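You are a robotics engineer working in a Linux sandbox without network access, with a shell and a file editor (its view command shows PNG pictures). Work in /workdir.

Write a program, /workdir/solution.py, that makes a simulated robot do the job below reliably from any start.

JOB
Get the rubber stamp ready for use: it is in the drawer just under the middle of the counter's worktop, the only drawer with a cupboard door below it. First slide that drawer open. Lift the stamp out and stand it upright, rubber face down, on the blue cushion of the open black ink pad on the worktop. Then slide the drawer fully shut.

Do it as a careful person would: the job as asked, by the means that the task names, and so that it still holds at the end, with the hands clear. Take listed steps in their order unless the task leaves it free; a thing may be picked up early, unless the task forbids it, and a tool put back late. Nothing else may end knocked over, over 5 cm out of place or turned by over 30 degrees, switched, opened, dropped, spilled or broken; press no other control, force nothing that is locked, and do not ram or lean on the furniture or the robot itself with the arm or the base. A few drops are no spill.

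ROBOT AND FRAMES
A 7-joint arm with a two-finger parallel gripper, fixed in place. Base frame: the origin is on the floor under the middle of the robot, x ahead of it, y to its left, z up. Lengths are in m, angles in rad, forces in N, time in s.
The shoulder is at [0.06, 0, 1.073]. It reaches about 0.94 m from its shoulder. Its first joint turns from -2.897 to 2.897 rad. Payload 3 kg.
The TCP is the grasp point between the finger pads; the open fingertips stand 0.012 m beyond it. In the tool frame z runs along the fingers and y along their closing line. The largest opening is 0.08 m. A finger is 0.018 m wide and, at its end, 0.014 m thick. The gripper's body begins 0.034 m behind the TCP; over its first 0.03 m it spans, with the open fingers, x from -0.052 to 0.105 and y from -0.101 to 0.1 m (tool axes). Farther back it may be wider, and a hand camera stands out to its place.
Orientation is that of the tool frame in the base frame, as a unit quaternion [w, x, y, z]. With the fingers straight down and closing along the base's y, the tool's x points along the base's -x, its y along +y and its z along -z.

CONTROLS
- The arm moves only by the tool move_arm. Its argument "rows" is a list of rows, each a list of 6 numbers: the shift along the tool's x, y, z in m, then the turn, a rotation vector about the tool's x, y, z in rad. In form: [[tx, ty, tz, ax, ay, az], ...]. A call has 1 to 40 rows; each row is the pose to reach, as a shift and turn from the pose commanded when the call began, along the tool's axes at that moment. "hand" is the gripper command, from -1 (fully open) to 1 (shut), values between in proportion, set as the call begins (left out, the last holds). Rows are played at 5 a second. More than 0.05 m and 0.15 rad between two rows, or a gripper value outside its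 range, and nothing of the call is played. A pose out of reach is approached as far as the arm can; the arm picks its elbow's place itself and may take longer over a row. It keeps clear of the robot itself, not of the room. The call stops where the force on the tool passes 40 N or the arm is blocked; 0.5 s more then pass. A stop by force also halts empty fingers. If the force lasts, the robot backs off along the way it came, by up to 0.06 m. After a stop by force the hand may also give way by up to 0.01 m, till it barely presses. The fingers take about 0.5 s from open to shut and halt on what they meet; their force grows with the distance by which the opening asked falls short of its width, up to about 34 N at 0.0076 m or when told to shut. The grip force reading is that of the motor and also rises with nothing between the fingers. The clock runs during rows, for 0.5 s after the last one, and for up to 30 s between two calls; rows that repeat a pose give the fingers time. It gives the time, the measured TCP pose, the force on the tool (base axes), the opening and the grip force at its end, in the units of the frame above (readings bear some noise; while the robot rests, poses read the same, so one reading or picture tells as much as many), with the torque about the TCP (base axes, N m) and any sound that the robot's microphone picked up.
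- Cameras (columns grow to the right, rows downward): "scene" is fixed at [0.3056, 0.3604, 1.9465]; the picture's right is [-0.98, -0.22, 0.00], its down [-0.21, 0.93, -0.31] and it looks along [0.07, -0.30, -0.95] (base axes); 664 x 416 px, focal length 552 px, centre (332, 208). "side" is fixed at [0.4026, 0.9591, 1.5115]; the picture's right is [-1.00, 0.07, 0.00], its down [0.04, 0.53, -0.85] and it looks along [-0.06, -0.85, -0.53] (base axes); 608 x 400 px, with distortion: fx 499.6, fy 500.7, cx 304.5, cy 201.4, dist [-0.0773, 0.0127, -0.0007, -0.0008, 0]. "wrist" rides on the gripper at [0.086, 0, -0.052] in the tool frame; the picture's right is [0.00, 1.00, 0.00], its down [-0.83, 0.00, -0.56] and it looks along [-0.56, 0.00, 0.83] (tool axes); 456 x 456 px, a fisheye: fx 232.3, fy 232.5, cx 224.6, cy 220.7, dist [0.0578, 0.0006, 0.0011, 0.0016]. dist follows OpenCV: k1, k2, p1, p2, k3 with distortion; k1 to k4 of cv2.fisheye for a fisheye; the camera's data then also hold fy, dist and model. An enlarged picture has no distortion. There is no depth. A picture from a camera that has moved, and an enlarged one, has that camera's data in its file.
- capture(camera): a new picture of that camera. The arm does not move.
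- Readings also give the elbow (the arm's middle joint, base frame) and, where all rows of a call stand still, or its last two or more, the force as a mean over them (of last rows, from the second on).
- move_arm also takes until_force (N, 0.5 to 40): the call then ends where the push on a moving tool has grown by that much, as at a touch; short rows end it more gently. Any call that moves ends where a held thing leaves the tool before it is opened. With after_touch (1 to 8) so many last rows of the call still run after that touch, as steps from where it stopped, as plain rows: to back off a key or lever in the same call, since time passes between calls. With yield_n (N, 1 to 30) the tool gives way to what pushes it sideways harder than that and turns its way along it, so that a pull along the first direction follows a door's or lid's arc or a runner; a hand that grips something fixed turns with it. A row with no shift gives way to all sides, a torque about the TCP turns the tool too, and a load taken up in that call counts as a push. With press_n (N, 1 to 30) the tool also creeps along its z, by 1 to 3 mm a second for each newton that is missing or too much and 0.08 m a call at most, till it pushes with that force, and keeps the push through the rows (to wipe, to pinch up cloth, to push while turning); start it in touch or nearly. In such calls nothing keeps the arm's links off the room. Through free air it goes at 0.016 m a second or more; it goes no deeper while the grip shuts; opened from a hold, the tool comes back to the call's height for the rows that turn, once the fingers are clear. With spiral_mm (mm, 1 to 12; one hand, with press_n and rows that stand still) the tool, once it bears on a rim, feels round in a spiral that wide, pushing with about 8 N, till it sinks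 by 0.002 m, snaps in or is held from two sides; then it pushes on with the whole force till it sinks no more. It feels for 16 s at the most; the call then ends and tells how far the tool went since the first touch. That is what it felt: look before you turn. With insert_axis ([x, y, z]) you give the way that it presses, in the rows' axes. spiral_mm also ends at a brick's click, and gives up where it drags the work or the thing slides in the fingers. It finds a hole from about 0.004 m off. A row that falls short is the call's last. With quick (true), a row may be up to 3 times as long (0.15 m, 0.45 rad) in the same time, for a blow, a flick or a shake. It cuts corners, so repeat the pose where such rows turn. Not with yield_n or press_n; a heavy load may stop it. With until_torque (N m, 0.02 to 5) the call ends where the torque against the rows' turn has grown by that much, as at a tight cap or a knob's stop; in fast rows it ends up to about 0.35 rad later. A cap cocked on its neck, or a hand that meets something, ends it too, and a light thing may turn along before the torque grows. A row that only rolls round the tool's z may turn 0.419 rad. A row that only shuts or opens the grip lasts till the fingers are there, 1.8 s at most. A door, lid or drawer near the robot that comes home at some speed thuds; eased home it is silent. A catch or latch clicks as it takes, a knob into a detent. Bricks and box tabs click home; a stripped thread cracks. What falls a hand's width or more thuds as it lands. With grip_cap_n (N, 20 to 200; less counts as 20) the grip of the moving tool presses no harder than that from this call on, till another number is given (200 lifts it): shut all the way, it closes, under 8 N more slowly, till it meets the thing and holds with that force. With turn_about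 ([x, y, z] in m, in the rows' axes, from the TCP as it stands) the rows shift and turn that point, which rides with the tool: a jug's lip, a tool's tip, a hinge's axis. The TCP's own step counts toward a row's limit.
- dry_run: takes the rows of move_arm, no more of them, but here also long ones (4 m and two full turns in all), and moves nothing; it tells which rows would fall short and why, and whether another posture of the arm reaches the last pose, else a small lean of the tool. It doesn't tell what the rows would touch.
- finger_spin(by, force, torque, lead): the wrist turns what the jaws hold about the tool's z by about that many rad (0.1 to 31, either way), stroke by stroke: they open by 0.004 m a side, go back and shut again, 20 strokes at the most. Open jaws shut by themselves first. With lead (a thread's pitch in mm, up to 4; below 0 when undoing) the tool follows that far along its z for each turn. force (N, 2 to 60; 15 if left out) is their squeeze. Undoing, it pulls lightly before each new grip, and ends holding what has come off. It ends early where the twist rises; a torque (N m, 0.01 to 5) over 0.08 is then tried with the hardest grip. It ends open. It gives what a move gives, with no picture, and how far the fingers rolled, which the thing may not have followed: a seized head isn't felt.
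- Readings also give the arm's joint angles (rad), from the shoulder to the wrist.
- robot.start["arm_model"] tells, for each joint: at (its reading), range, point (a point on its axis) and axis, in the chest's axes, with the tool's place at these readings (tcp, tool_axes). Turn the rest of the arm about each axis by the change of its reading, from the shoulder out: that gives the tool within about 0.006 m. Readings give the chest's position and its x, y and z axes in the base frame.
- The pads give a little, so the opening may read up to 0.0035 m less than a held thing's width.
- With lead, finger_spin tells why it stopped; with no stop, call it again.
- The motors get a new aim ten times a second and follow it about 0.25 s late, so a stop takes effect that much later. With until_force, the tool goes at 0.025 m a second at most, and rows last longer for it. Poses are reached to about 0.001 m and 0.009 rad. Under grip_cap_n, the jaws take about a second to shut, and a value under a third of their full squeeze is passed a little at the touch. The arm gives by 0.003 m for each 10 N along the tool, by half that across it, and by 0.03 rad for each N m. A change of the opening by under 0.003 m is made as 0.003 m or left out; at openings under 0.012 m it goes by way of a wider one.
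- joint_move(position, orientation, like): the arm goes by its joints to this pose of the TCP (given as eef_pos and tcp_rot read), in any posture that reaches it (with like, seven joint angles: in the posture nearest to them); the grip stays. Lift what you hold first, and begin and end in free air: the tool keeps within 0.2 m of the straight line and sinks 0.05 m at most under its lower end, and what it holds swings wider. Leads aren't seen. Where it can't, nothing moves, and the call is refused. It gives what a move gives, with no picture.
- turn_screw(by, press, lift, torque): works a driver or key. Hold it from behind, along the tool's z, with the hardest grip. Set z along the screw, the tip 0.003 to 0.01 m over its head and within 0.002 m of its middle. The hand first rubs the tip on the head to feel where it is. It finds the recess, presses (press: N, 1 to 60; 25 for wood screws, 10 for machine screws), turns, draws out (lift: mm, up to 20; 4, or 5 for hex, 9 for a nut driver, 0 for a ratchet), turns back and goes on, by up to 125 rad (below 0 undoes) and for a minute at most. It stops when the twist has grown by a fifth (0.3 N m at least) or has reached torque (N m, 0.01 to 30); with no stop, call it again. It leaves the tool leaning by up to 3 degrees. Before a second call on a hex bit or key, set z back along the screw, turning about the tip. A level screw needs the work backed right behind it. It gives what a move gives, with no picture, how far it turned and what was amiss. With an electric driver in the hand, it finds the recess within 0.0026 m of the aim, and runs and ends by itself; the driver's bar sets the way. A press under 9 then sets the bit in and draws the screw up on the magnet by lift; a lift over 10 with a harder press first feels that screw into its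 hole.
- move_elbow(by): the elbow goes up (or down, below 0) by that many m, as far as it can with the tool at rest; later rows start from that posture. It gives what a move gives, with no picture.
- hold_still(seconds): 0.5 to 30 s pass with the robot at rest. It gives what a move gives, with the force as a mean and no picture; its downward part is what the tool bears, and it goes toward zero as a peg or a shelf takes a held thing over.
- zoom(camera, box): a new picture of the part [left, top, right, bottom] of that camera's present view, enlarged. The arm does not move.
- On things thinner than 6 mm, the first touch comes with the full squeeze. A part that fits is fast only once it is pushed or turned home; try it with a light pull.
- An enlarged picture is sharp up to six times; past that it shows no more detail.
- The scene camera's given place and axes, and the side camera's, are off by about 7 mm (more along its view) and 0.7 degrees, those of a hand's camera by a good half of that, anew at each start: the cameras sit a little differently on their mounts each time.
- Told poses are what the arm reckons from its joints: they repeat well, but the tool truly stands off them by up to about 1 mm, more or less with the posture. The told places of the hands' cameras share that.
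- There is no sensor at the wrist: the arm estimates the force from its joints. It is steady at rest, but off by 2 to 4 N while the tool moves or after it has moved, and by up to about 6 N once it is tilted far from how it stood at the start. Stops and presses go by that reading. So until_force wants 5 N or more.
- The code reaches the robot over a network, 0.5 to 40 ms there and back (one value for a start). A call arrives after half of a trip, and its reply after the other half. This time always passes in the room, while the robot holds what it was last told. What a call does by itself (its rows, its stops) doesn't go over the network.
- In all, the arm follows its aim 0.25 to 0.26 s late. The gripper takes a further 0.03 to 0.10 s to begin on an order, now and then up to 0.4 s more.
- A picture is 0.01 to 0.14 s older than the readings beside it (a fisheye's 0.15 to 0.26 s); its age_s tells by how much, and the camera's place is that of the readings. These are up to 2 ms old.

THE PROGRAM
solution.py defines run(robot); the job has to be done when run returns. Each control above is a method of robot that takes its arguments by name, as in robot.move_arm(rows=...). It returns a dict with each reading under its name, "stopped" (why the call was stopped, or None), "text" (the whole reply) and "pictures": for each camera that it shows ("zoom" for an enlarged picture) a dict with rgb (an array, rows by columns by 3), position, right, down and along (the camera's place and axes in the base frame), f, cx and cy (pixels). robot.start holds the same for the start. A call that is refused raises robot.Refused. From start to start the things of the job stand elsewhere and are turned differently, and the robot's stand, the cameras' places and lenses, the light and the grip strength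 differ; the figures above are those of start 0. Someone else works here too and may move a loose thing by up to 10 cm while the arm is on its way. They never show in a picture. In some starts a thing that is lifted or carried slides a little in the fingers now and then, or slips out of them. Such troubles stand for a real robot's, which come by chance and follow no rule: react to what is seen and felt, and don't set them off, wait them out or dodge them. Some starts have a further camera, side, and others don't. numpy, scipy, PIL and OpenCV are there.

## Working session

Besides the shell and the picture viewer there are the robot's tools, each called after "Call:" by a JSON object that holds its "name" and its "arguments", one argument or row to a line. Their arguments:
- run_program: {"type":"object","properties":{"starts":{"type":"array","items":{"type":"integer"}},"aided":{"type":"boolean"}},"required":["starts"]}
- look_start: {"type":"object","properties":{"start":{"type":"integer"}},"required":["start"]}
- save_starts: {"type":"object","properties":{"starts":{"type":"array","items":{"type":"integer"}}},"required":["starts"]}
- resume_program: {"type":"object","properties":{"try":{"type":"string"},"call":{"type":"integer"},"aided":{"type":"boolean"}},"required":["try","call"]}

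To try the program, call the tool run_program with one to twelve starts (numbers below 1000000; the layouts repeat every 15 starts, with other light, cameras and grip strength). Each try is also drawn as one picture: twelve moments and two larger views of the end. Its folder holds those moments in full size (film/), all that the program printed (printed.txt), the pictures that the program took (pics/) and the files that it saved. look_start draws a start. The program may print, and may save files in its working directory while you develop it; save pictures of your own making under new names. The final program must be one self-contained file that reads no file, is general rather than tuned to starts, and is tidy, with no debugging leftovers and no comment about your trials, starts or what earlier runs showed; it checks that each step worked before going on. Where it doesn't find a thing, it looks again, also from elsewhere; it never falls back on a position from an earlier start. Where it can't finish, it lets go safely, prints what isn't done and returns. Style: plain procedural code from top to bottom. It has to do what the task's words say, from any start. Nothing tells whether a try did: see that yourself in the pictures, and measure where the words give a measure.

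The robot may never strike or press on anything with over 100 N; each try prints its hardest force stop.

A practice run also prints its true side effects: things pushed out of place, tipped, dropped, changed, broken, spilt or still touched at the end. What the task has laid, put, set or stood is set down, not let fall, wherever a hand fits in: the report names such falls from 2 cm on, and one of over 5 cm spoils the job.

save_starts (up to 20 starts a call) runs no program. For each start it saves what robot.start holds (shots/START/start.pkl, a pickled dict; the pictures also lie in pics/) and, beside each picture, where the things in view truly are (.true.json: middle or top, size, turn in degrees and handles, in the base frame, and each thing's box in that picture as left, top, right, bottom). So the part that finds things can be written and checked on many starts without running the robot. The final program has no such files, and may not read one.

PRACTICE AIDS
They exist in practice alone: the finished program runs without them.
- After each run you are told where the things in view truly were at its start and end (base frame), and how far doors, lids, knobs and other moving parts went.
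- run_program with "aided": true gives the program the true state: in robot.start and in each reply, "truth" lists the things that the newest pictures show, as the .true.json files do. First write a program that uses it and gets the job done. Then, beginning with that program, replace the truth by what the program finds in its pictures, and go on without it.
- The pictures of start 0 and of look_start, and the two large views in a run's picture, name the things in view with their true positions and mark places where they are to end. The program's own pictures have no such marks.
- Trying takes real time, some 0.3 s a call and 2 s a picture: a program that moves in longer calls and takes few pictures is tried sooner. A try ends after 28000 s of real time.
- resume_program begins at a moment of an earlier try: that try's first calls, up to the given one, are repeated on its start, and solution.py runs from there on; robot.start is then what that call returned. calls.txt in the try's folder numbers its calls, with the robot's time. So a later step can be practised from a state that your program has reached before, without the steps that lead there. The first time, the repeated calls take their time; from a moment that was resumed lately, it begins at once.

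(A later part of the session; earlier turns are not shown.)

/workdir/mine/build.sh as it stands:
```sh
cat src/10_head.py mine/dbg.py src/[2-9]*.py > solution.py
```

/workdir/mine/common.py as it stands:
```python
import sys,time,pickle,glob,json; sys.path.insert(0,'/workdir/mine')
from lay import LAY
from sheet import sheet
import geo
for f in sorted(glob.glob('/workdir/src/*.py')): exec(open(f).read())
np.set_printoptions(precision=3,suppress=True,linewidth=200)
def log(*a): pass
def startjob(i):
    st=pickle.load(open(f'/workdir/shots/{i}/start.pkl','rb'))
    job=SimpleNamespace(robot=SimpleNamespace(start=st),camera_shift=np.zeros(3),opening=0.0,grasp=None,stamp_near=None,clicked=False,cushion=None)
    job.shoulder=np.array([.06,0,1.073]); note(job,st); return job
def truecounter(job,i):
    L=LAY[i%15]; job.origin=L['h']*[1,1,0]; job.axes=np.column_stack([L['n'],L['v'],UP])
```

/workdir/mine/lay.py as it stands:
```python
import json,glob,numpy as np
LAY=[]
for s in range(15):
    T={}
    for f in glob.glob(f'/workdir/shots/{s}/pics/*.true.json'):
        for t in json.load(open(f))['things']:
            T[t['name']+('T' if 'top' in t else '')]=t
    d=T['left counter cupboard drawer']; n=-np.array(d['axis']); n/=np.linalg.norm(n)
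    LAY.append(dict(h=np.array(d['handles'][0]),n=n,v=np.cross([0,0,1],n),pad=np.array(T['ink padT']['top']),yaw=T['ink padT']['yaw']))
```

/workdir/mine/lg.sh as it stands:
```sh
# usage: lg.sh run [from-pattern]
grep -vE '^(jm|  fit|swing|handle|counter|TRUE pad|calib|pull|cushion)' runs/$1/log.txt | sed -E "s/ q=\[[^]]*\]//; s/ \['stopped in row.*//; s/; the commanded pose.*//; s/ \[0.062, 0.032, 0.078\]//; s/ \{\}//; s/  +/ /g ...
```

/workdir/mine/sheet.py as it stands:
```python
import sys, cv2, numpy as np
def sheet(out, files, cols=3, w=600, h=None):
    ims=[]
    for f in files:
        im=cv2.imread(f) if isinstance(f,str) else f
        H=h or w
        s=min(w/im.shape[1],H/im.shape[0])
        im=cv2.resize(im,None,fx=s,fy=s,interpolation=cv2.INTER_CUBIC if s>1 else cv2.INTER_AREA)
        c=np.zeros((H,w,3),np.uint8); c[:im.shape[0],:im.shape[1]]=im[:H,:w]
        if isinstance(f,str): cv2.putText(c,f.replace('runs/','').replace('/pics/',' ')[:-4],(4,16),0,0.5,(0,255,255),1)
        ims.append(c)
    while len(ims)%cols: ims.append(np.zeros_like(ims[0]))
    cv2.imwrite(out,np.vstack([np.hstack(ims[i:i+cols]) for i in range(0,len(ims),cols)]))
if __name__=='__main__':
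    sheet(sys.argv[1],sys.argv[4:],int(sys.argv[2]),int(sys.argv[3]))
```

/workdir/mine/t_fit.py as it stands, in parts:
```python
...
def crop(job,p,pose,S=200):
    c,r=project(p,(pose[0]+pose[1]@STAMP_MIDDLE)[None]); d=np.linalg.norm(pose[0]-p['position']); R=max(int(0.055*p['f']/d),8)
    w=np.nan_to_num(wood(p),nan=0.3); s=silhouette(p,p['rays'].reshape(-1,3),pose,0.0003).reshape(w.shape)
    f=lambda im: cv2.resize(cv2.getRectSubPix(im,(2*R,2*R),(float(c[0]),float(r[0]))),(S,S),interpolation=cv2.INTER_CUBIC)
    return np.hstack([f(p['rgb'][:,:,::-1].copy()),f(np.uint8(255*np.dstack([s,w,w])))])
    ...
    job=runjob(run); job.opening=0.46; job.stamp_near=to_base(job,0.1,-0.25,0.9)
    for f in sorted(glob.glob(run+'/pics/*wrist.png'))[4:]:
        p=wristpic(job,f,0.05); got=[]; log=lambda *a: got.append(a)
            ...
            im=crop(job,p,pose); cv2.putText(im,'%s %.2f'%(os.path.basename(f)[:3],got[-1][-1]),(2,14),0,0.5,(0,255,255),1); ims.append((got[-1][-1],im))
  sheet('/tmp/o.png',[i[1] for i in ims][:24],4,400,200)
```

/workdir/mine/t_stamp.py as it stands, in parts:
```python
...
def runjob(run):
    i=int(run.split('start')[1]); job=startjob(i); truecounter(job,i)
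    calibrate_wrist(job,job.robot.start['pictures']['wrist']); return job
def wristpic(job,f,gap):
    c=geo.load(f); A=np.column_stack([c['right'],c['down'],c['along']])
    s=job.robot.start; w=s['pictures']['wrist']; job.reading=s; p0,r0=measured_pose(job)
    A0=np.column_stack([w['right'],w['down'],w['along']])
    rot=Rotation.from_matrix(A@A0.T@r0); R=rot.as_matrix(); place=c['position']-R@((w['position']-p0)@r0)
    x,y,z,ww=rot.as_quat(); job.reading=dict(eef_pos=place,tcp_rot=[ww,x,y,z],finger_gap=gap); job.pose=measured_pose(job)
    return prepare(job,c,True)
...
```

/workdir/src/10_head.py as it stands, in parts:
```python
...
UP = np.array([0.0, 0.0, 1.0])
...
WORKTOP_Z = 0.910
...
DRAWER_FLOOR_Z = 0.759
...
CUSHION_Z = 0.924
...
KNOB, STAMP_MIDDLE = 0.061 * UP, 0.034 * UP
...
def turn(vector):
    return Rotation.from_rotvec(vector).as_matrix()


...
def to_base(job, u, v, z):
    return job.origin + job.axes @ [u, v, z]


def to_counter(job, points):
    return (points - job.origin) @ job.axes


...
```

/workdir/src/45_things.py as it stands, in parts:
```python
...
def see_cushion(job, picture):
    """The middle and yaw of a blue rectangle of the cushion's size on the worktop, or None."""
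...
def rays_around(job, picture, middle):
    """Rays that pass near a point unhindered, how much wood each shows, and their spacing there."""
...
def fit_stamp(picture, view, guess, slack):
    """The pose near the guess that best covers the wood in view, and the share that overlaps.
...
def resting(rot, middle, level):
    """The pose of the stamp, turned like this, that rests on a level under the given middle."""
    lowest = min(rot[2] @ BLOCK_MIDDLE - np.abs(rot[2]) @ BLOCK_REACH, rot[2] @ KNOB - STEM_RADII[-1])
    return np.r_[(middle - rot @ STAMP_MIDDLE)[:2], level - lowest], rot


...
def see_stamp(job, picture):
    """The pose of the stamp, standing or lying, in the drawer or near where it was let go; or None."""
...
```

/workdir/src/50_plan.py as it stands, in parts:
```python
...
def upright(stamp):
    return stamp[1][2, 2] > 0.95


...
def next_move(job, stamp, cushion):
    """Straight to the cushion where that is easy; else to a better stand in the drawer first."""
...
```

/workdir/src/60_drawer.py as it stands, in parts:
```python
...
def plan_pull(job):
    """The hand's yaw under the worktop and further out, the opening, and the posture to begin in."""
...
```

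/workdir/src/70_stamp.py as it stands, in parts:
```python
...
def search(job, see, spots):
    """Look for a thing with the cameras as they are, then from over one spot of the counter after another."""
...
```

```bash
cd /workdir; cat > mine/t_mix.py <<'EOF'
exec(open('mine/common.py').read())
from multiprocessing import Pool
import re
def one(seed):
    rng=np.random.default_rng(seed); lay=int(rng.integers(15))
    job=startjob(lay); truecounter(job,lay)
    t=time.time()
    try: yaws,job.opening,_=plan_pull(job)
    except Setback: return '%d PULL FAIL'%lay
    while True:
        pad=to_base(job,rng.uniform(.06,.42),rng.uniform(-.49,-.24),CUSHION_Z)
        if np.linalg.norm((pad-job.shoulder)[:2])<0.9: break
    cushion=(pad,rng.uniform(0,6.28)); ud,v=rng.uniform(.2,.4),rng.uniform(-.14,.14)
    stamp=resting(turn(rng.uniform(0,6.28)*UP),to_base(job,ud-job.opening,v,0),DRAWER_FLOOR_Z); r=''
    try:
        for k in range(3):
            m=next_move(job,stamp,cushion); r+=' %s %.2f'%('cushion' if m.target[0][2]>WORKTOP_Z else 'stand',m.worth); stamp=m.target
            if m.target[0][2]>WORKTOP_Z: break
    except Setback as e: r+=' FAIL '+str(e)
    return 'L%d u%.2f v%.2f r%.2f:%s'%(lay,ud-job.opening,v,np.linalg.norm((pad-job.shoulder)[:2]),r)
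if __name__=='__main__':
    for r in sorted(glob.glob('runs/018_start*')):
        T=open(r+'/log.txt').read(); i=int(r.split('start')[1]); job=startjob(i); truecounter(job,i)
        p=np.array(eval(re.search(r'TRUE round (\[.*?\])',T).group(1))); op=float(re.findall(r'pull ([0-9.]+)',T)[-1])
        print(i%15,(to_counter(job,p)+[op,0,0])[:2],end='; ')
    print()
    with Pool(2) as p:
        for i,r in enumerate(p.imap(one,range(int(sys.argv[1]),int(sys.argv[2])))): print('%-56s'%r,end='\n' if i%2 else '| ',flush=True)
EOF
time python3 mine/t_mix.py 0 60
```

```text
3 [0.393 0.12 ]; 4 [0.196 0.047]; 5 [0.229 0.022]; 6 [ 0.323 -0.121]; 7 [0.254 0.135]; 8 [ 0.178 -0.082]; 9 [ 0.412 -0.091]; 10 [ 0.152 -0.089]; 11 [ 0.353 -0.035]; 12 [ 0.209 -0.031]; 13 [0.389 0.088]; 14 [ 0.251 -0.124]; 
L12 u-0.09 v0.12 r0.54: cushion 0.51                    | L7 u-0.20 v-0.02 r0.88: cushion 0.70                    
L12 u-0.13 v0.06 r0.62: cushion 0.97                    | L12 u-0.23 v-0.02 r0.60: cushion 0.97                   
L10 u-0.14 v-0.03 r0.76: cushion 0.93                   | L10 u-0.25 v-0.03 r0.83: cushion 0.86                   
L6 u-0.07 v0.04 r0.76: cushion 0.83                     | L14 u-0.20 v0.10 r0.84: cushion 0.81                    
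L10 u-0.09 v-0.03 r0.89: cushion 0.59                   | L6 u-0.12 v0.12 r0.73: cushion 0.87                     
L11 u-0.05 v-0.10 r0.58: stand 0.26 cushion 0.95        | L2 u-0.24 v0.12 r0.69: cushion 0.99                     
L9 u-0.11 v-0.11 r0.79: cushion 0.47                    | L13 u-0.12 v-0.14 r0.81: cushion 0.69                   
L2 u-0.14 v0.01 r0.65: cushion 0.97                     | L13 u-0.10 v-0.04 r0.71: cushion 0.94                   
L8 u-0.13 v-0.13 r0.73: cushion 0.86                    | L11 u-0.11 v-0.03 r0.54: cushion 0.98                   
L13 u-0.12 v0.02 r0.73: cushion 0.97                    | L8 u-0.09 v0.01 r0.60: cushion 0.97                     
L13 u-0.16 v-0.12 r0.88: stand 0.94 cushion 0.72        | L4 u-0.14 v0.13 r0.77: cushion 0.95                     
L11 u-0.06 v0.14 r0.55: stand 0.12 cushion 0.94         | L0 u-0.13 v0.10 r0.87: cushion 0.68                     
L5 u-0.14 v0.02 r0.63: cushion 0.96                     | L7 u-0.26 v-0.09 r0.54: cushion 0.96                    
L12 u-0.09 v0.01 r0.53: cushion 0.98                    | L0 u-0.08 v0.08 r0.76: cushion 0.84                     
L9 u-0.07 v0.13 r0.76: stand 0.39 cushion 0.95          | L14 u-0.24 v-0.13 r0.69: cushion 0.96                   
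L1 u-0.11 v0.10 r0.65: cushion 0.82                     | L8 u-0.11 v-0.13 r0.62: cushion 0.69                    
L13 u-0.05 v0.05 r0.81: cushion 0.77                    | L13 u-0.09 v0.01 r0.79: cushion 0.85                    
L0 u-0.09 v0.11 r0.87: stand 0.47 cushion 0.75          | L1 u-0.25 v-0.14 r0.71: cushion 0.88                    
L5 u-0.11 v0.00 r0.66: cushion 0.96                     | L2 u-0.20 v-0.01 r0.72: cushion 0.93                    
L3 u-0.06 v-0.13 r0.68: stand 0.34 cushion 0.94         | L14 u-0.15 v0.08 r0.68: cushion 0.95                    
L8 u-0.11 v0.12 r0.85: stand 0.81 cushion 0.70          | L9 u-0.18 v0.03 r0.84: cushion 0.85                     
L1 u-0.25 v0.13 r0.69: cushion 0.98                     | L7 u-0.15 v-0.08 r0.55: cushion 0.97                    
L10 u-0.23 v0.10 r0.63: cushion 0.94                    | L13 u-0.14 v0.08 r0.89: cushion 0.58                    
L7 u-0.08 v-0.12 r0.57: cushion 0.56                    | L1 u-0.07 v-0.05 r0.78: cushion 0.86                    
L1 u-0.13 v0.10 r0.72: cushion 0.97                     | L0 u-0.13 v-0.14 r0.85: stand 0.98 cushion 0.75         
L11 u-0.10 v0.04 r0.78: cushion 0.87                    | L5 u-0.09 v-0.08 r0.57: cushion 0.93                    
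L14 u-0.15 v0.13 r0.71: cushion 0.97                    | L11 u-0.13 v0.05 r0.74: cushion 0.96                    
L4 u-0.25 v-0.01 r0.73: cushion 0.97                    | L14 u-0.17 v0.07 r0.80: cushion 0.89                    
L5 u-0.14 v-0.07 r0.56: cushion 0.96                    | L0 u-0.19 v-0.10 r0.80: cushion 0.62                    
L7 u-0.10 v-0.10 r0.85: stand 0.71 cushion 0.78         | L11 u-0.11 v-0.10 r0.78: cushion 0.71                   
real	1m50.399s
user	3m12.774s
sys	0m19.251s
```

```bash
cd /workdir; sh mine/build.sh; python3 -c "import solution" && grep -c "hover_over_stamp" solution.py
```

```text
2
```

Call:
{"name": "run_program", "arguments": {
  "starts": [45,46,47,48,49,50,51,52,53,54,55,56],
  "aided": true
}}

```text
start 45: the program ran to its end; ended at 128 s after 67 calls; force stops 0; side effects: none; picture: runs/019_start45/film.png
truly, at the start (base frame, m): left counter cupboard drawer middle [0.876, 0.298, 0.779], slid to 0.0 (shut 0.0, open 0.475); ink pad top [0.737, -0.052, 0.924], turned -41.0 degrees
truly, at the end (base frame, m): left counter cupboard drawer middle [0.876, 0.298, 0.779], slid to 0.0 (shut 0.0, open 0.475); rubber stamp middle [0.735, -0.052, 0.963], turned 139.0 degrees; ink pad top [0.737, -0.052, 0.924], turned -41.0 degrees; kitchen scale tare button middle [0.742, 0.195, 0.929], slid to -0.0 (shut 0.0, open 0.002); kitchen scale middle [0.828, 0.25, 0.919], turned -90.0 degrees; scoop middle [0.778, 0.58, 0.931], turned -90.0 degrees; ink pad middle [0.761, -0.025, 0.918], turned -41.0 degrees
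truly, parts that move: left counter cupboard drawer slides from 0 (shut) to 475 (open) mm: 0 at the start, 0 to 464.5 on the way, 0 at the end; kitchen scale tare button slides from 0 (shut) to 2 (open) mm: -0 at the start, -0 to -0 on the way, -0 at the end; left counter cupboard door turns from 0 (shut) to 94 (open) degrees: 0 at the start, 0 to 0 on the way, 0 at the end; cash box key turns from 0 (shut) to 90 (open) degrees: 0 at the start, 0 to 0 on the way, 0 at the end
The stamp stands on the cushion and the drawer is shut.

start 46: the program ran to its end; ended at 124 s after 66 calls; force stops 0; side effects: none; picture: runs/019_start46/film.png
truly, at the start (base frame, m): left counter cupboard drawer middle [0.9, -0.126, 0.779], slid to 0.0 (shut 0.0, open 0.475); ink pad top [0.606, -0.173, 0.924], turned -138.0 degrees; ink pad middle [0.63, -0.2, 0.918], turned -138.0 degrees; kitchen scale tare button middle [0.733, -0.104, 0.929], slid to -0.0 (shut 0.0, open 0.002); coin middle [0.373, -0.444, 0.911], turned -125.0 degrees; kitchen scale middle [0.833, -0.126, 0.919], turned -135.0 degrees; coin middle [0.409, -0.522, 0.911], turned 135.0 degrees; coin middle [0.345, -0.501, 0.911], turned -175.0 degrees
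truly, at the end (base frame, m): left counter cupboard drawer middle [0.9, -0.126, 0.779], slid to 0.0 (shut 0.0, open 0.475); rubber stamp middle [0.606, -0.173, 0.963], turned 43.0 degrees; ink pad top [0.606, -0.173, 0.924], turned -138.0 degrees; kitchen scale tare button middle [0.733, -0.104, 0.929], slid to -0.0 (shut 0.0, open 0.002); kitchen scale middle [0.833, -0.126, 0.919], turned -135.0 degrees; ink pad middle [0.63, -0.2, 0.918], turned -138.0 degrees; scoop middle [1.031, 0.143, 0.931], turned -135.0 degrees
truly, parts that move: left counter cupboard drawer slides from 0 (shut) to 475 (open) mm: 0 at the start, 0 to 462.6 on the way, 0 at the end; kitchen scale tare button slides from 0 (shut) to 2 (open) mm: -0 at the start, -0 to -0 on the way, -0 at the end; left counter cupboard door turns from 0 (shut) to 94 (open) degrees: 0 at the start, 0 to 0 on the way, 0 at the end
The stamp stands on the cushion and the drawer is shut.

start 47: the program ran to its end; ended at 124 s after 66 calls; force stops 0; side effects: none; picture: runs/019_start47/film.png
truly, at the start (base frame, m): left counter cupboard drawer middle [0.726, 0.548, 0.779], slid to 0.0 (shut 0.0, open 0.475); ink pad top [0.736, 0.194, 0.924], turned -141.0 degrees; coin middle [0.578, -0.05, 0.911], turned -80.0 degrees; coin middle [0.598, -0.11, 0.911], turned -130.0 degrees; coin middle [0.658, -0.08, 0.911], turned -180.0 degrees; ink pad middle [0.759, 0.166, 0.918], turned -141.0 degrees; kitchen scale tare button middle [0.592, 0.445, 0.929], slid to -0.0 (shut 0.0, open 0.002)
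truly, at the end (base frame, m): left counter cupboard drawer middle [0.726, 0.548, 0.779], slid to -0.0 (shut 0.0, open 0.475); rubber stamp middle [0.733, 0.2, 0.963], turned -137.0 degrees; ink pad top [0.736, 0.194, 0.924], turned -141.0 degrees; kitchen scale tare button middle [0.592, 0.445, 0.929], slid to -0.0 (shut 0.0, open 0.002); kitchen scale middle [0.678, 0.5, 0.919], turned -90.0 degrees; scoop middle [0.628, 0.83, 0.931], turned -90.0 degrees
truly, parts that move: left counter cupboard drawer slides from 0 (shut) to 475 (open) mm: 0 at the start, 0 to 462.8 on the way, -0 at the end; kitchen scale tare button slides from 0 (shut) to 2 (open) mm: -0 at the start, -0 to -0 on the way, -0 at the end; left counter cupboard door turns from 0 (shut) to 94 (open) degrees: 0 at the start, 0 to 0 on the way, 0 at the end; cash box key turns from 0 (shut) to 90 (open) degrees: 0 at the start, 0 to 0 on the way, 0 at the end; cash box lid turns from 0 (shut) to 105 (open) degrees: -0 at the start, -0 to -0 on the way, -0 at the end
The stamp stands on the cushion and the drawer is shut.

start 48: the program ran to its end; ended at 159 s after 90 calls; force stops 0; side effects: none; picture: runs/019_start48/film.png
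truly, at the start (base frame, m): left counter cupboard drawer middle [0.826, 0.448, 0.779], slid to 0.0 (shut 0.0, open 0.475); ink pad top [0.754, 0.004, 0.924], turned -179.0 degrees
truly, at the end (base frame, m): left counter cupboard drawer middle [0.825, 0.448, 0.779], slid to 0.0003 (shut 0.0, open 0.475); rubber stamp middle [0.754, 0.01, 0.963], turned -176.0 degrees; ink pad top [0.754, 0.004, 0.924], turned -179.0 degrees; kitchen scale tare button middle [0.692, 0.345, 0.929], slid to -0.0 (shut 0.0, open 0.002); kitchen scale middle [0.778, 0.4, 0.919], turned -90.0 degrees; scoop middle [0.728, 0.73, 0.931], turned -90.0 degrees
truly, parts that move: left counter cupboard drawer slides from 0 (shut) to 475 (open) mm: 0 at the start, 0 to 444.9 on the way, 0.3 at the end; kitchen scale tare button slides from 0 (shut) to 2 (open) mm: -0 at the start, -0 to -0 on the way, -0 at the end; left counter cupboard door turns from 0 (shut) to 94 (open) degrees: 0 at the start, 0 to 0 on the way, 0 at the end; cash box key turns from 0 (shut) to 90 (open) degrees: 0 at the start, 0 to 0 on the way, 0 at the end; cash box lid turns from 0 (shut) to 105 (open) degrees: -0 at the start, -0 to -0 on the way, -0 at the end
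The stamp stands on the cushion and the drawer is shut.

start 49: the program ran to its end; ended at 127 s after 65 calls; force stops 0; side effects: none; picture: runs/019_start49/film.png
truly, at the start (base frame, m): left counter cupboard drawer middle [0.498, -0.726, 0.779], slid to 0.0 (shut 0.0, open 0.475); ink pad top [0.009, -0.626, 0.924], turned -76.0 degrees; ink pad middle [0.044, -0.617, 0.918], turned -76.0 degrees; coin middle [-0.1, -0.578, 0.911], turned -170.0 degrees; coin middle [-0.16, -0.598, 0.911], turned 140.0 degrees; coin middle [-0.13, -0.658, 0.911], turned 90.0 degrees
truly, at the end (base frame, m): left counter cupboard drawer middle [0.498, -0.726, 0.779], slid to 0.0 (shut 0.0, open 0.475); rubber stamp middle [0.01, -0.626, 0.963], turned -75.0 degrees; ink pad top [0.009, -0.626, 0.924], turned -76.0 degrees; kitchen scale tare button middle [0.395, -0.592, 0.929], slid to -0.0 (shut 0.0, open 0.002); kitchen scale middle [0.45, -0.678, 0.919], turned 180.0 degrees; scoop middle [0.78, -0.628, 0.931], turned 180.0 degrees
truly, parts that move: left counter cupboard drawer slides from 0 (shut) to 475 (open) mm: 0 at the start, 0 to 463.5 on the way, 0 at the end; kitchen scale tare button slides from 0 (shut) to 2 (open) mm: -0 at the start, -0 to -0 on the way, -0 at the end; left counter cupboard door turns from 0 (shut) to 94 (open) degrees: 0 at the start, 0 to 0 on the way, 0 at the end; cash box lid turns from 0 (shut) to 105 (open) degrees: -0 at the start, -0 to -0 on the way, -0 at the end; cash box key turns from 0 (shut) to 90 (open) degrees: 0 at the start, 0 to 0 on the way, 0 at the end
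The stamp stands on the cushion and the drawer is shut.

start 50: the program ran to its end; ended at 124 s after 64 calls; force stops 0; side effects: none; picture: runs/019_start50/film.png
truly, at the start (base frame, m): left counter cupboard drawer middle [0.676, 0.598, 0.779], slid to 0.0 (shut 0.0, open 0.475); ink pad top [0.619, 0.238, 0.924], turned -22.0 degrees; ink pad middle [0.632, 0.272, 0.918], turned -22.0 degrees; coin middle [0.528, 0.0, 0.911], turned -80.0 degrees; kitchen scale tare button middle [0.542, 0.495, 0.929], slid to -0.0 (shut 0.0, open 0.002); coin middle [0.548, -0.06, 0.911], turned -130.0 degrees; coin middle [0.608, -0.03, 0.911], turned -180.0 degrees
truly, at the end (base frame, m): left counter cupboard drawer middle [0.676, 0.598, 0.779], slid to -0.0 (shut 0.0, open 0.475); rubber stamp middle [0.618, 0.236, 0.963], turned -21.0 degrees; ink pad top [0.619, 0.238, 0.924], turned -22.0 degrees; kitchen scale tare button middle [0.542, 0.495, 0.929], slid to -0.0 (shut 0.0, open 0.002); kitchen scale middle [0.628, 0.55, 0.919], turned -90.0 degrees; scoop middle [0.578, 0.88, 0.931], turned -90.0 degrees
truly, parts that move: left counter cupboard drawer slides from 0 (shut) to 475 (open) mm: 0 at the start, 0 to 447.6 on the way, -0 at the end; kitchen scale tare button slides from 0 (shut) to 2 (open) mm: -0 at the start, -0 to -0 on the way, -0 at the end; left counter cupboard door turns from 0 (shut) to 94 (open) degrees: 0 at the start, 0 to 0 on the way, 0 at the end; cash box key turns from 0 (shut) to 90 (open) degrees: 0 at the start, 0 to 0 on the way, 0 at the end; cash box lid turns from 0 (shut) to 105 (open) degrees: -0 at the start, -0 to -0 on the way, -0 at the end
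The stamp stands on the cushion and the drawer is shut.

start 51: the program ran to its end; ended at 331 s after 176 calls; force stops 0; side effects: none; picture: runs/019_start51/film.png
truly, at the start (base frame, m): left counter cupboard drawer middle [0.876, 0.297, 0.779], slid to 0.0 (shut 0.0, open 0.475); ink pad top [0.688, -0.177, 0.924], turned -53.0 degrees; ink pad middle [0.717, -0.155, 0.918], turned -53.0 degrees
truly, at the end (base frame, m): left counter cupboard drawer middle [0.876, 0.297, 0.779], slid to 0.0 (shut 0.0, open 0.475); rubber stamp middle [0.688, -0.178, 0.963], turned -52.0 degrees; ink pad top [0.688, -0.177, 0.924], turned -53.0 degrees; kitchen scale tare button middle [0.742, 0.195, 0.929], slid to -0.0 (shut 0.0, open 0.002); kitchen scale middle [0.828, 0.25, 0.919], turned -90.0 degrees; scoop middle [0.778, 0.58, 0.931], turned -90.0 degrees
truly, parts that move: left counter cupboard drawer slides from 0 (shut) to 475 (open) mm: 0 at the start, 0 to 463.8 on the way, 0 at the end; kitchen scale tare button slides from 0 (shut) to 2 (open) mm: -0 at the start, -0 to -0 on the way, -0 at the end; left counter cupboard door turns from 0 (shut) to 94 (open) degrees: 0 at the start, 0 to 0 on the way, 0 at the end; cash box key turns from 0 (shut) to 90 (open) degrees: 0 at the start, 0 to 0 on the way, 0 at the end; cash box lid turns from 0 (shut) to 105 (open) degrees: -0 at the start, -0 to -0 on the way, -0 at the end
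Trying again: stopped in row 3: the held thing left the tool; the commanded pose is now the measured one
Trying again: stopped in row 16: the held thing left the tool; the commanded pose is now the measured one
Trying again: stopped in row 11: the held thing left the tool; the commanded pose is now the measured one
The stamp stands on the cushion and the drawer is shut.

start 52: the program ran to its end; ended at 128 s after 68 calls; force stops 0; side effects: none; picture: runs/019_start52/film.png
truly, at the start (base frame, m): left counter cupboard drawer middle [0.776, 0.547, 0.779], slid to 0.0 (shut 0.0, open 0.475); ink pad top [0.944, 0.091, 0.924], turned -8.0 degrees; kitchen scale tare button middle [0.642, 0.445, 0.929], slid to -0.0 (shut 0.0, open 0.002)
truly, at the end (base frame, m): left counter cupboard drawer middle [0.776, 0.547, 0.779], slid to 0.0002 (shut 0.0, open 0.475); rubber stamp middle [0.948, 0.091, 0.963], turned 170.0 degrees; ink pad top [0.944, 0.091, 0.924], turned -8.0 degrees; kitchen scale tare button middle [0.642, 0.445, 0.929], slid to -0.0 (shut 0.0, open 0.002); kitchen scale middle [0.728, 0.5, 0.919], turned -90.0 degrees; scoop middle [0.678, 0.83, 0.931], turned -90.0 degrees
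truly, parts that move: left counter cupboard drawer slides from 0 (shut) to 475 (open) mm: 0 at the start, 0 to 464.2 on the way, 0.2 at the end; kitchen scale tare button slides from 0 (shut) to 2 (open) mm: -0 at the start, -0 to -0 on the way, -0 at the end; left counter cupboard door turns from 0 (shut) to 94 (open) degrees: 0 at the start, 0 to 0 on the way, 0 at the end; cash box lid turns from 0 (shut) to 105 (open) degrees: -0 at the start, -0 to -0 on the way, -0 at the end; cash box key turns from 0 (shut) to 90 (open) degrees: 0 at the start, 0 to 0 on the way, 0 at the end
The stamp stands on the cushion and the drawer is shut.

start 53: the program ran to its end; ended at 128 s after 68 calls; force stops 0; side effects: none; picture: runs/019_start53/film.png
truly, at the start (base frame, m): left counter cupboard drawer middle [0.826, 0.447, 0.779], slid to 0.0 (shut 0.0, open 0.475); ink pad top [0.866, 0.205, 0.924], turned 71.0 degrees
truly, at the end (base frame, m): left counter cupboard drawer middle [0.826, 0.447, 0.779], slid to 0.0003 (shut 0.0, open 0.475); rubber stamp middle [0.867, 0.204, 0.963], turned -106.0 degrees; ink pad top [0.867, 0.205, 0.924], turned 71.0 degrees; kitchen scale tare button middle [0.692, 0.345, 0.929], slid to -0.0 (shut 0.0, open 0.002); kitchen scale middle [0.778, 0.4, 0.919], turned -90.0 degrees; scoop middle [0.728, 0.73, 0.931], turned -90.0 degrees; ink pad middle [0.833, 0.217, 0.918], turned 71.0 degrees
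truly, parts that move: left counter cupboard drawer slides from 0 (shut) to 475 (open) mm: 0 at the start, 0 to 447 on the way, 0.3 at the end; kitchen scale tare button slides from 0 (shut) to 2 (open) mm: -0 at the start, -0 to -0 on the way, -0 at the end; left counter cupboard door turns from 0 (shut) to 94 (open) degrees: 0 at the start, 0 to 0 on the way, 0 at the end
The stamp stands on the cushion and the drawer is shut.

start 54: the program ran to its end; ended at 167 s after 98 calls; force stops 0; side effects: none; picture: runs/019_start54/film.png
truly, at the start (base frame, m): left counter cupboard drawer middle [0.55, 0.759, 0.779], slid to 0.0 (shut 0.0, open 0.475); ink pad top [0.672, 0.421, 0.924], turned 174.0 degrees
truly, at the end (base frame, m): left counter cupboard drawer middle [0.55, 0.759, 0.779], slid to 0.0001 (shut 0.0, open 0.475); rubber stamp middle [0.673, 0.42, 0.963], turned -5.0 degrees; ink pad top [0.673, 0.421, 0.924], turned 174.0 degrees; kitchen scale tare button middle [0.528, 0.592, 0.929], slid to -0.0 (shut 0.0, open 0.002); kitchen scale middle [0.55, 0.692, 0.919], turned -45.0 degrees; scoop middle [0.281, 0.89, 0.931], turned -45.0 degrees; ink pad middle [0.669, 0.385, 0.918], turned 174.0 degrees
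truly, parts that move: left counter cupboard drawer slides from 0 (shut) to 475 (open) mm: 0 at the start, 0 to 442.6 on the way, 0.1 at the end; kitchen scale tare button slides from 0 (shut) to 2 (open) mm: -0 at the start, -0 to -0 on the way, -0 at the end; left counter cupboard door turns from 0 (shut) to 94 (open) degrees: 0 at the start, 0 to 0 on the way, 0 at the end
Trying again: stopped in row 9: the held thing left the tool; the commanded pose is now the measured one
The stamp stands on the cushion and the drawer is shut.

start 55: the program ran to its end; ended at 132 s after 70 calls; force stops 0; side effects: none; picture: runs/019_start55/film.png
truly, at the start (base frame, m): left counter cupboard drawer middle [0.776, 0.497, 0.779], slid to 0.0 (shut 0.0, open 0.475); ink pad top [0.718, 0.07, 0.924], turned 153.0 degrees; kitchen scale tare button middle [0.642, 0.395, 0.929], slid to -0.0 (shut 0.0, open 0.002)
truly, at the end (base frame, m): left counter cupboard drawer middle [0.776, 0.497, 0.779], slid to 0.0 (shut 0.0, open 0.475); rubber stamp middle [0.719, 0.071, 0.963], turned -28.0 degrees; ink pad top [0.718, 0.07, 0.924], turned 153.0 degrees; kitchen scale tare button middle [0.642, 0.395, 0.929], slid to -0.0 (shut 0.0, open 0.002); kitchen scale middle [0.728, 0.45, 0.919], turned -90.0 degrees; scoop middle [0.678, 0.78, 0.931], turned -90.0 degrees
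truly, parts that move: left counter cupboard drawer slides from 0 (shut) to 475 (open) mm: 0 at the start, 0 to 462.6 on the way, 0 at the end; kitchen scale tare button slides from 0 (shut) to 2 (open) mm: -0 at the start, -0 to -0 on the way, -0 at the end; left counter cupboard door turns from 0 (shut) to 94 (open) degrees: 0 at the start, 0 to 0 on the way, 0 at the end; cash box key turns from 0 (shut) to 90 (open) degrees: 0 at the start, 0 to 0 on the way, 0 at the end; cash box lid turns from 0 (shut) to 105 (open) degrees: -0 at the start, -0 to -0 on the way, -0 at the end
The stamp stands on the cushion and the drawer is shut.

start 56: the program ran to its end; ended at 351 s after 190 calls; force stops 0; side effects: none; picture: runs/019_start56/film.png
truly, at the start (base frame, m): left counter cupboard drawer middle [0.726, 0.448, 0.779], slid to 0.0 (shut 0.0, open 0.475); ink pad top [0.686, 0.162, 0.924], turned 145.0 degrees; kitchen scale tare button middle [0.592, 0.345, 0.929], slid to -0.0 (shut 0.0, open 0.002); kitchen scale middle [0.678, 0.4, 0.919], turned -90.0 degrees
truly, at the end (base frame, m): left counter cupboard drawer middle [0.726, 0.448, 0.779], slid to 0.0001 (shut 0.0, open 0.475); rubber stamp middle [0.686, 0.163, 0.963], turned 146.0 degrees; ink pad top [0.686, 0.162, 0.924], turned 145.0 degrees; kitchen scale tare button middle [0.592, 0.345, 0.929], slid to -0.0 (shut 0.0, open 0.002); kitchen scale middle [0.678, 0.4, 0.919], turned -90.0 degrees; scoop middle [0.628, 0.73, 0.931], turned -90.0 degrees; ink pad middle [0.665, 0.132, 0.918], turned 145.0 degrees
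truly, parts that move: left counter cupboard drawer slides from 0 (shut) to 475 (open) mm: 0 at the start, 0 to 351.8 on the way, 0.1 at the end; kitchen scale tare button slides from 0 (shut) to 2 (open) mm: -0 at the start, -0 to -0 on the way, -0 at the end; left counter cupboard door turns from 0 (shut) to 94 (open) degrees: 0 at the start, 0 to 0 on the way, 0 at the end
Trying again: stopped in row 18: the held thing left the tool; the commanded pose is now the measured one
Trying again: stopped in row 28: the held thing left the tool; the commanded pose is now the measured one
The stamp stands on the cushion and the drawer is shut.
```

```bash
cd /workdir; for s in 47 48; do grep -E '^(again|TRUE down|TRUE gripped|setdown)' runs/019_start$s/log.txt | tail -5 | sed -E 's/\[0.062, 0.032, 0.078\]//; s/  +/ /g'; done; for s in 51 56; do echo == $s; sh mine/lg.sh 019_start$s 150 | grep -E '^(MOVE|TRUE round|stamp|again|setdown|TRUE down)|left the' | sed -E 's/ knob in tool.*//; s/^(MOVE \[[^]]*\] [^[]*)\[.*/\1/'; done
cat > /tmp/t.py <<'EOF'
exec(open('mine/t_fit.py').read().split("if __name__=='__main__':\n  ims")[0])
ims=[]
for s in (47,48,52,53,46,50):
    run=f'runs/019_start{s}'; job=runjob(run); job.opening=0.45
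    F=sorted(glob.glob(run+'/pics/*wrist.png'))
    for f in F[::-1]:
        p=wristpic(job,f,0.03)
        if abs(job.pose[0][2]-1.008)<0.006: break
    guess=(job.pose[0]-KNOB-0.004*UP,np.eye(3)); c=see_cushion(job,p); guess=(guess[0],turn(c[1]*UP))
    pose,o=fit_stamp(p,rays_around(job,p,guess[0]+STAMP_MIDDLE),guess,np.array([0.003, 0.003, 0.003, 0.08, 0.08, 0.15]))
    im=crop(job,p,pose,260); cv2.putText(im,'%d %.2f tilt %.1f'%(s,o,np.degrees(np.arccos(pose[1][2,2]))),(2,14),0,0.5,(0,255,255),1); ims.append(im)
sheet('/tmp/o.png',ims,2,520,260)
EOF
python3 /tmp/t.py
```

```text
again [3.339 1.443 0. ] 0.0272 0.9089
TRUE gripped [0.275, 0.502, 0.799] [[0.275, 0.502, 0.82]] -106.0000 0 knob in tool [ 4.66 -0.565 4.017]
again [ 0.051 0.173 -0.353] 0.0521 0.9012
setdown [-0. 0. -0.001]
TRUE down [0.734, 0.198, 0.964] [[0.734, 0.198, 0.986]] -138.0000 2 knob in tool [3.422 0.701 2.751]
again [ 3.191 0.5 -0.046] 0.0347 0.9127
TRUE gripped [0.415, 0.449, 0.799] [[0.415, 0.449, 0.82]] -119.0000 0 knob in tool [1.46 3.023 3.956]
again [-0.203 -0.416 -0.543] 0.1145 0.8892
setdown [ 0.001 0. -0.002]
TRUE down [0.754, 0.008, 0.963] [[0.754, 0.007, 0.985]] -176.0000 2 knob in tool [1.237 0.791 2.556]
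== 51
stamp None None None 0.6500
stamp [0.491 0.177 0.82 ] [-0.001 -0.001 1. ] -101.5085 0.9265
TRUE round [0.485, 0.176, 0.798] [[0.485, 0.176, 0.82]] -103.0000 0
MOVE [ 0.055 -0.471 0.924] 1.0000 0.9181 0.0300 
stamp [0.485 0.174 0.82 ] [0. 0. 1.] -103.7116 0.9580
again [ 0.655 2.409 -0.019] 0.0115 0.9406
go [0.486 0.177 0.864] -> t=78.7 [0.486, 0.1767, 0.8649] F=[-0.9, 1.4, -0.6] gap=0.0 stopped in row 3: the held thing left the tool
stamp [0.486 0.181 0.82 ] [0. 0. 1.] -109.8830 0.9643
TRUE round [0.487, 0.182, 0.798] [[0.487, 0.182, 0.82]] -109.0000 0
MOVE [ 0.069 -0.506 0.924] 1.0000 0.9105 0.0300 
stamp [0.487 0.181 0.82 ] [0. 0. 1.] -109.5131 0.9650
again [ 0.559 0.398 -0.073] 0.0077 0.9286
go [ 0.79 -0.023 1.012] -> t=103.8 [0.5038, 0.2926, 1.0114] F=[-1.2, 3.3, -1.1] gap=0.0 stopped in row 16: the held thing left the tool
stamp [0.284 0.175 0.775] [-0.794 -0.608 0.002] -52.5691 0.7341
TRUE round [0.303, 0.19, 0.775] [[0.285, 0.177, 0.775]] 127.0000 89
MOVE [-0.133 0.021 0.775] 0.0023 -0.0868 0.0170 
stamp [0.285 0.175 0.775] [-0.794 -0.608 0. ] -52.5795 0.6917
again [ 0.863 2.688 -0.022] 0.0184 0.7340
go [0.505 0.299 0.805] -> t=154.8 [0.4702, 0.3008, 0.8487] F=[0.1, -0.1, -1.6] gap=0.0 stopped in row 11: the held thing left the tool
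stamp [0.409 0.292 0.775] [-0.766 -0.642 0. ] -50.0296 0.7002
TRUE round [0.426, 0.307, 0.775] [[0.409, 0.293, 0.775]] 130.0000 89
MOVE [-0.126 -0.003 0.775] 0.0005 0.9607 0.0300 
stamp [0.411 0.292 0.775] [-0.763 -0.646 0.001] -49.7623 0.6924
again [-0.762 0.856 -0.14 ] 0.0062 0.9117
again [-0.249 -0.449 -0.415] 0.1886 0.7929
setdown [ 0.002 0.001 -0. ]
TRUE down [0.466, 0.302, 0.779] [[0.444, 0.304, 0.775]] 85.0000 100
stamp [0.441 0.296 0.775] [-0.995 0.104 0.001] -95.9442 0.6773
TRUE round [0.462, 0.296, 0.775] [[0.44, 0.299, 0.775]] 84.0000 89
MOVE [-0.16 -0. 0.759] 1.0000 0.1626 0.0300 
stamp [0.442 0.297 0.775] [-0.995 0.102 -0.001] -95.8367 0.9229
again [-2.305 1.719 -0.055] 0.0098 0.9241
again [ 0.578 -0.544 -2.116] 0.0557 0.8908
setdown [ 0.001 0.001 -0.001]
TRUE down [0.47, 0.302, 0.799] [[0.47, 0.303, 0.821]] 14.0000 1
stamp None None None 0.6500
stamp [0.472 0.302 0.82 ] [ 0. -0. 1.] -166.4521 0.9490
TRUE round [0.471, 0.302, 0.798] [[0.471, 0.302, 0.82]] 14.0000 0
MOVE [ 0.057 -0.473 0.924] 1.0000 0.9417 0.0300 
stamp [0.472 0.302 0.82 ] [0. 0. 1.] -166.2281 0.9500
again [-1.081 0.427 -0.022] 0.0164 0.9351
again [-0.087 -0.514 1.711] 0.1315 0.9167
setdown [ 0. -0. 0.]
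TRUE down [0.689, -0.178, 0.963] [[0.689, -0.178, 0.985]] -52.0000 1
stamp [ 0.689 -0.18 0.986] [0.001 0.002 1. ] 127.7515 0.8966
TRUE round [0.688, -0.178, 0.963] [[0.688, -0.178, 0.985]] -52.0000 0
== 56
stamp None None None 0.6500
stamp [0.483 0.413 0.82 ] [ 0.001 -0. 1. ] -72.9797 0.9074
TRUE round [0.479, 0.412, 0.798] [[0.479, 0.412, 0.82]] 106.0000 0
MOVE [-0.16 -0. 0.759] 1.0000 -0.0325 0.0300 
stamp [0.48 0.415 0.82 ] [ 0. -0. 1.] -74.0630 0.9542
again [ 0.072 -0.97 0.04 ] 0.0124 0.9365
go [0.32 0.453 0.845] -> t=73.3 [0.3531, 0.439, 0.9374] F=[0.2, 0.2, -0.6] gap=0.0 stopped in row 18: the held thing left the tool
stamp None None None 0.8248
stamp [0.26 0.387 0.775] [-0.95 0.313 -0. ] -108.2659 0.9378
TRUE round [0.278, 0.38, 0.775] [[0.257, 0.387, 0.775]] -109.0000 89
MOVE [-0.171 -0.032 0.775] -0.0004 0.5778 0.0300 
stamp [0.256 0.39 0.775] [-0.948 0.318 -0. ] -108.5481 0.9455
again [ 0.939 -1.057 -0.11 ] 0.0027 0.9205
again [ 1.161 2.232 -1.983] 0.0329 0.9397
setdown [ 0.001 0. -0.002]
TRUE down [0.321, 0.452, 0.775] [[0.328, 0.473, 0.775]] 161.0000 89
stamp [0.33 0.476 0.775] [ 0.319 0.948 -0.001] 161.3889 0.9456
TRUE round [0.321, 0.452, 0.775] [[0.328, 0.473, 0.775]] 161.0000 89
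MOVE [-0.16 -0. 0.759] 1.0000 0.1707 0.0300 
stamp [0.328 0.472 0.775] [0.324 0.946 0. ] 161.0970 0.9386
again [ 1.512 2.437 -0.051] 0.0033 0.9205
go [0.32 0.447 0.843] -> t=173.6 [0.3199, 0.4497, 0.8733] F=[0.1, -1.1, 1.7] gap=0.0 stopped in row 28: the held thing left the tool
stamp None None None 0.6500
stamp [0.23 0.348 0.775] [-0.392 -0.92 0.001] -23.0922 0.6972
TRUE round [0.235, 0.367, 0.775] [[0.226, 0.347, 0.775]] 156.0000 89
MOVE [-0.173 0.032 0.775] 0.0014 0.5525 0.0170 
stamp [0.225 0.349 0.775] [-0.397 -0.918 0. ] -23.3873 0.9027
again [2.243 0.404 0.023] 0.0158 0.8017
again [-0.868 0.258 -0.575] 0.1344 0.8543
setdown [0.001 0.001 0. ]
TRUE down [0.324, 0.446, 0.777] [[0.332, 0.425, 0.775]] -158.0000 93
stamp [0.328 0.427 0.775] [ 0.354 -0.935 0. ] 20.7058 0.9115
TRUE round [0.322, 0.446, 0.775] [[0.33, 0.425, 0.775]] -159.0000 89
MOVE [-0.16 -0. 0.759] 1.0000 0.1853 0.0300 
stamp [0.331 0.427 0.775] [ 0.365 -0.931 -0. ] 21.4107 0.9453
again [-0.44 0.262 -0.186] 0.0133 0.9188
again [ 0.671 -1.069 0.33 ] 0.0264 0.9505
setdown [ 0. -0. -0.]
TRUE down [0.32, 0.452, 0.799] [[0.32, 0.452, 0.821]] 164.0000 1
stamp [0.32 0.451 0.82 ] [-0. -0. 1.] 164.0818 0.9547
TRUE round [0.32, 0.451, 0.798] [[0.32, 0.451, 0.82]] 164.0000 0
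MOVE [ 0.199 -0.283 0.924] 1.0000 0.9834 0.0300 
stamp [0.318 0.453 0.82 ] [-0. 0. 1.] -15.9749 0.9539
again [ 1.026 -0.667 -0.006] 0.0089 0.9367
again [-0.142 -0.673 -0.833] 0.0100 0.9473
setdown [-0.001 -0.001 -0.001]
TRUE down [0.686, 0.163, 0.963] [[0.686, 0.163, 0.985]] 146.0000 1
stamp [0.685 0.164 0.984] [ 0.002 -0.011 1. ] -33.6152 0.9381
TRUE round [0.686, 0.163, 0.963] [[0.686, 0.163, 0.985]] 146.0000 0
```

View /tmp/o.png

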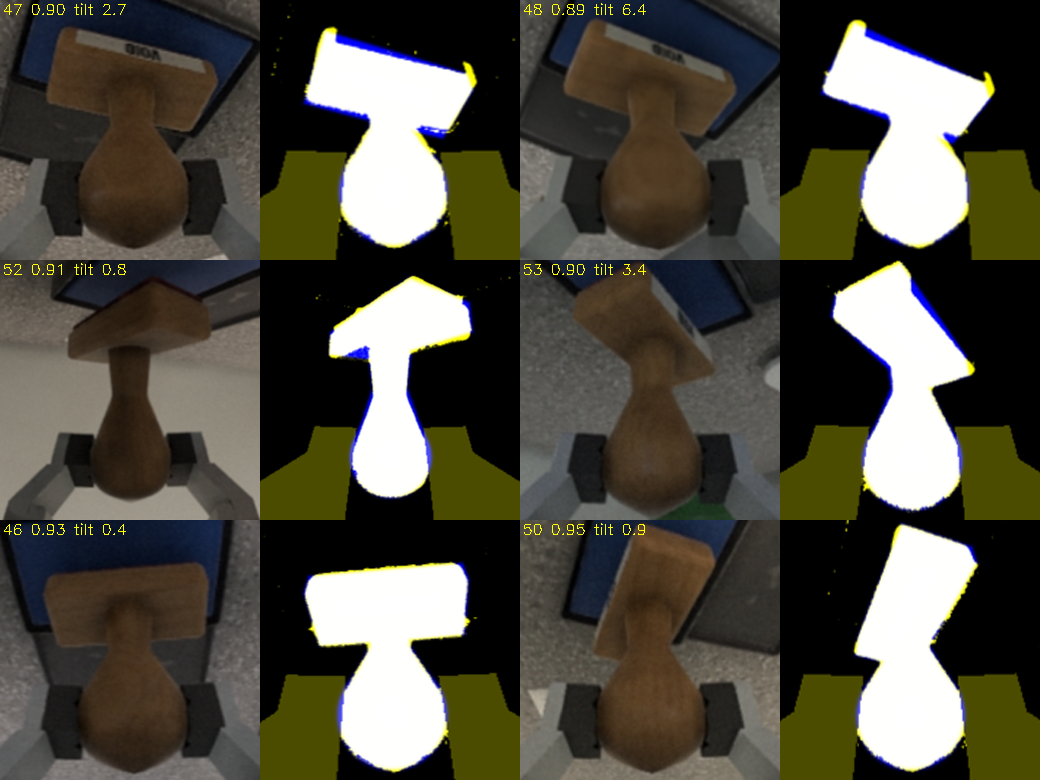

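```bash
cd /workdir; cat > mine/t_model.py <<'EOF'
exec(open('mine/t_stamp.py').read().split("if __name__")[0])
from multiprocessing import Pool
def gather(run):
    out=[]; T=open(run+'/log.txt').read()
    trues=[(np.array(eval(a)),np.array(eval(b))[0],float(y),float(t)) for a,b,y,t in re.findall(r'TRUE round (\[.*?\]) (\[\[.*?\]\]) (\S+) (\S+)',T)]
    job=runjob(run); job.opening=0.46; job.stamp_near=to_base(job,0.1,-0.25,0.9); job.cushion=(LAY[int(run.split('start')[1])%15]['pad'],0)
    last=None
    for f in sorted(glob.glob(run+'/pics/*wrist.png'))[4:]:
        p=wristpic(job,f,0.05)
        if last is not None and np.linalg.norm(p['position']-last)<0.002: continue
        last=p['position']
        pose=see_stamp(job,p)
        if pose is None: continue
        knob=pose[0]+pose[1]@KNOB
        t=min(trues,key=lambda t:np.linalg.norm(t[1]-knob))
        if np.linalg.norm(t[1]-knob)<0.015 and np.linalg.norm(job.pose[0]-knob)>0.035 and upright(pose)==(t[3]<10): out.append((run,f,pose,t))
    return out
if __name__=='__main__':
    with Pool(2) as P: D=sum(P.map(gather,sorted(glob.glob('runs/01[789]_start*'))),[])
    pickle.dump(D,open('/tmp/D.pkl','wb')); print(len(D),sum(upright(d[2]) for d in D))
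EOF
time python3 mine/t_model.py
```

```text
216 169
real	5m59.579s
user	11m35.093s
sys	0m14.828s
```

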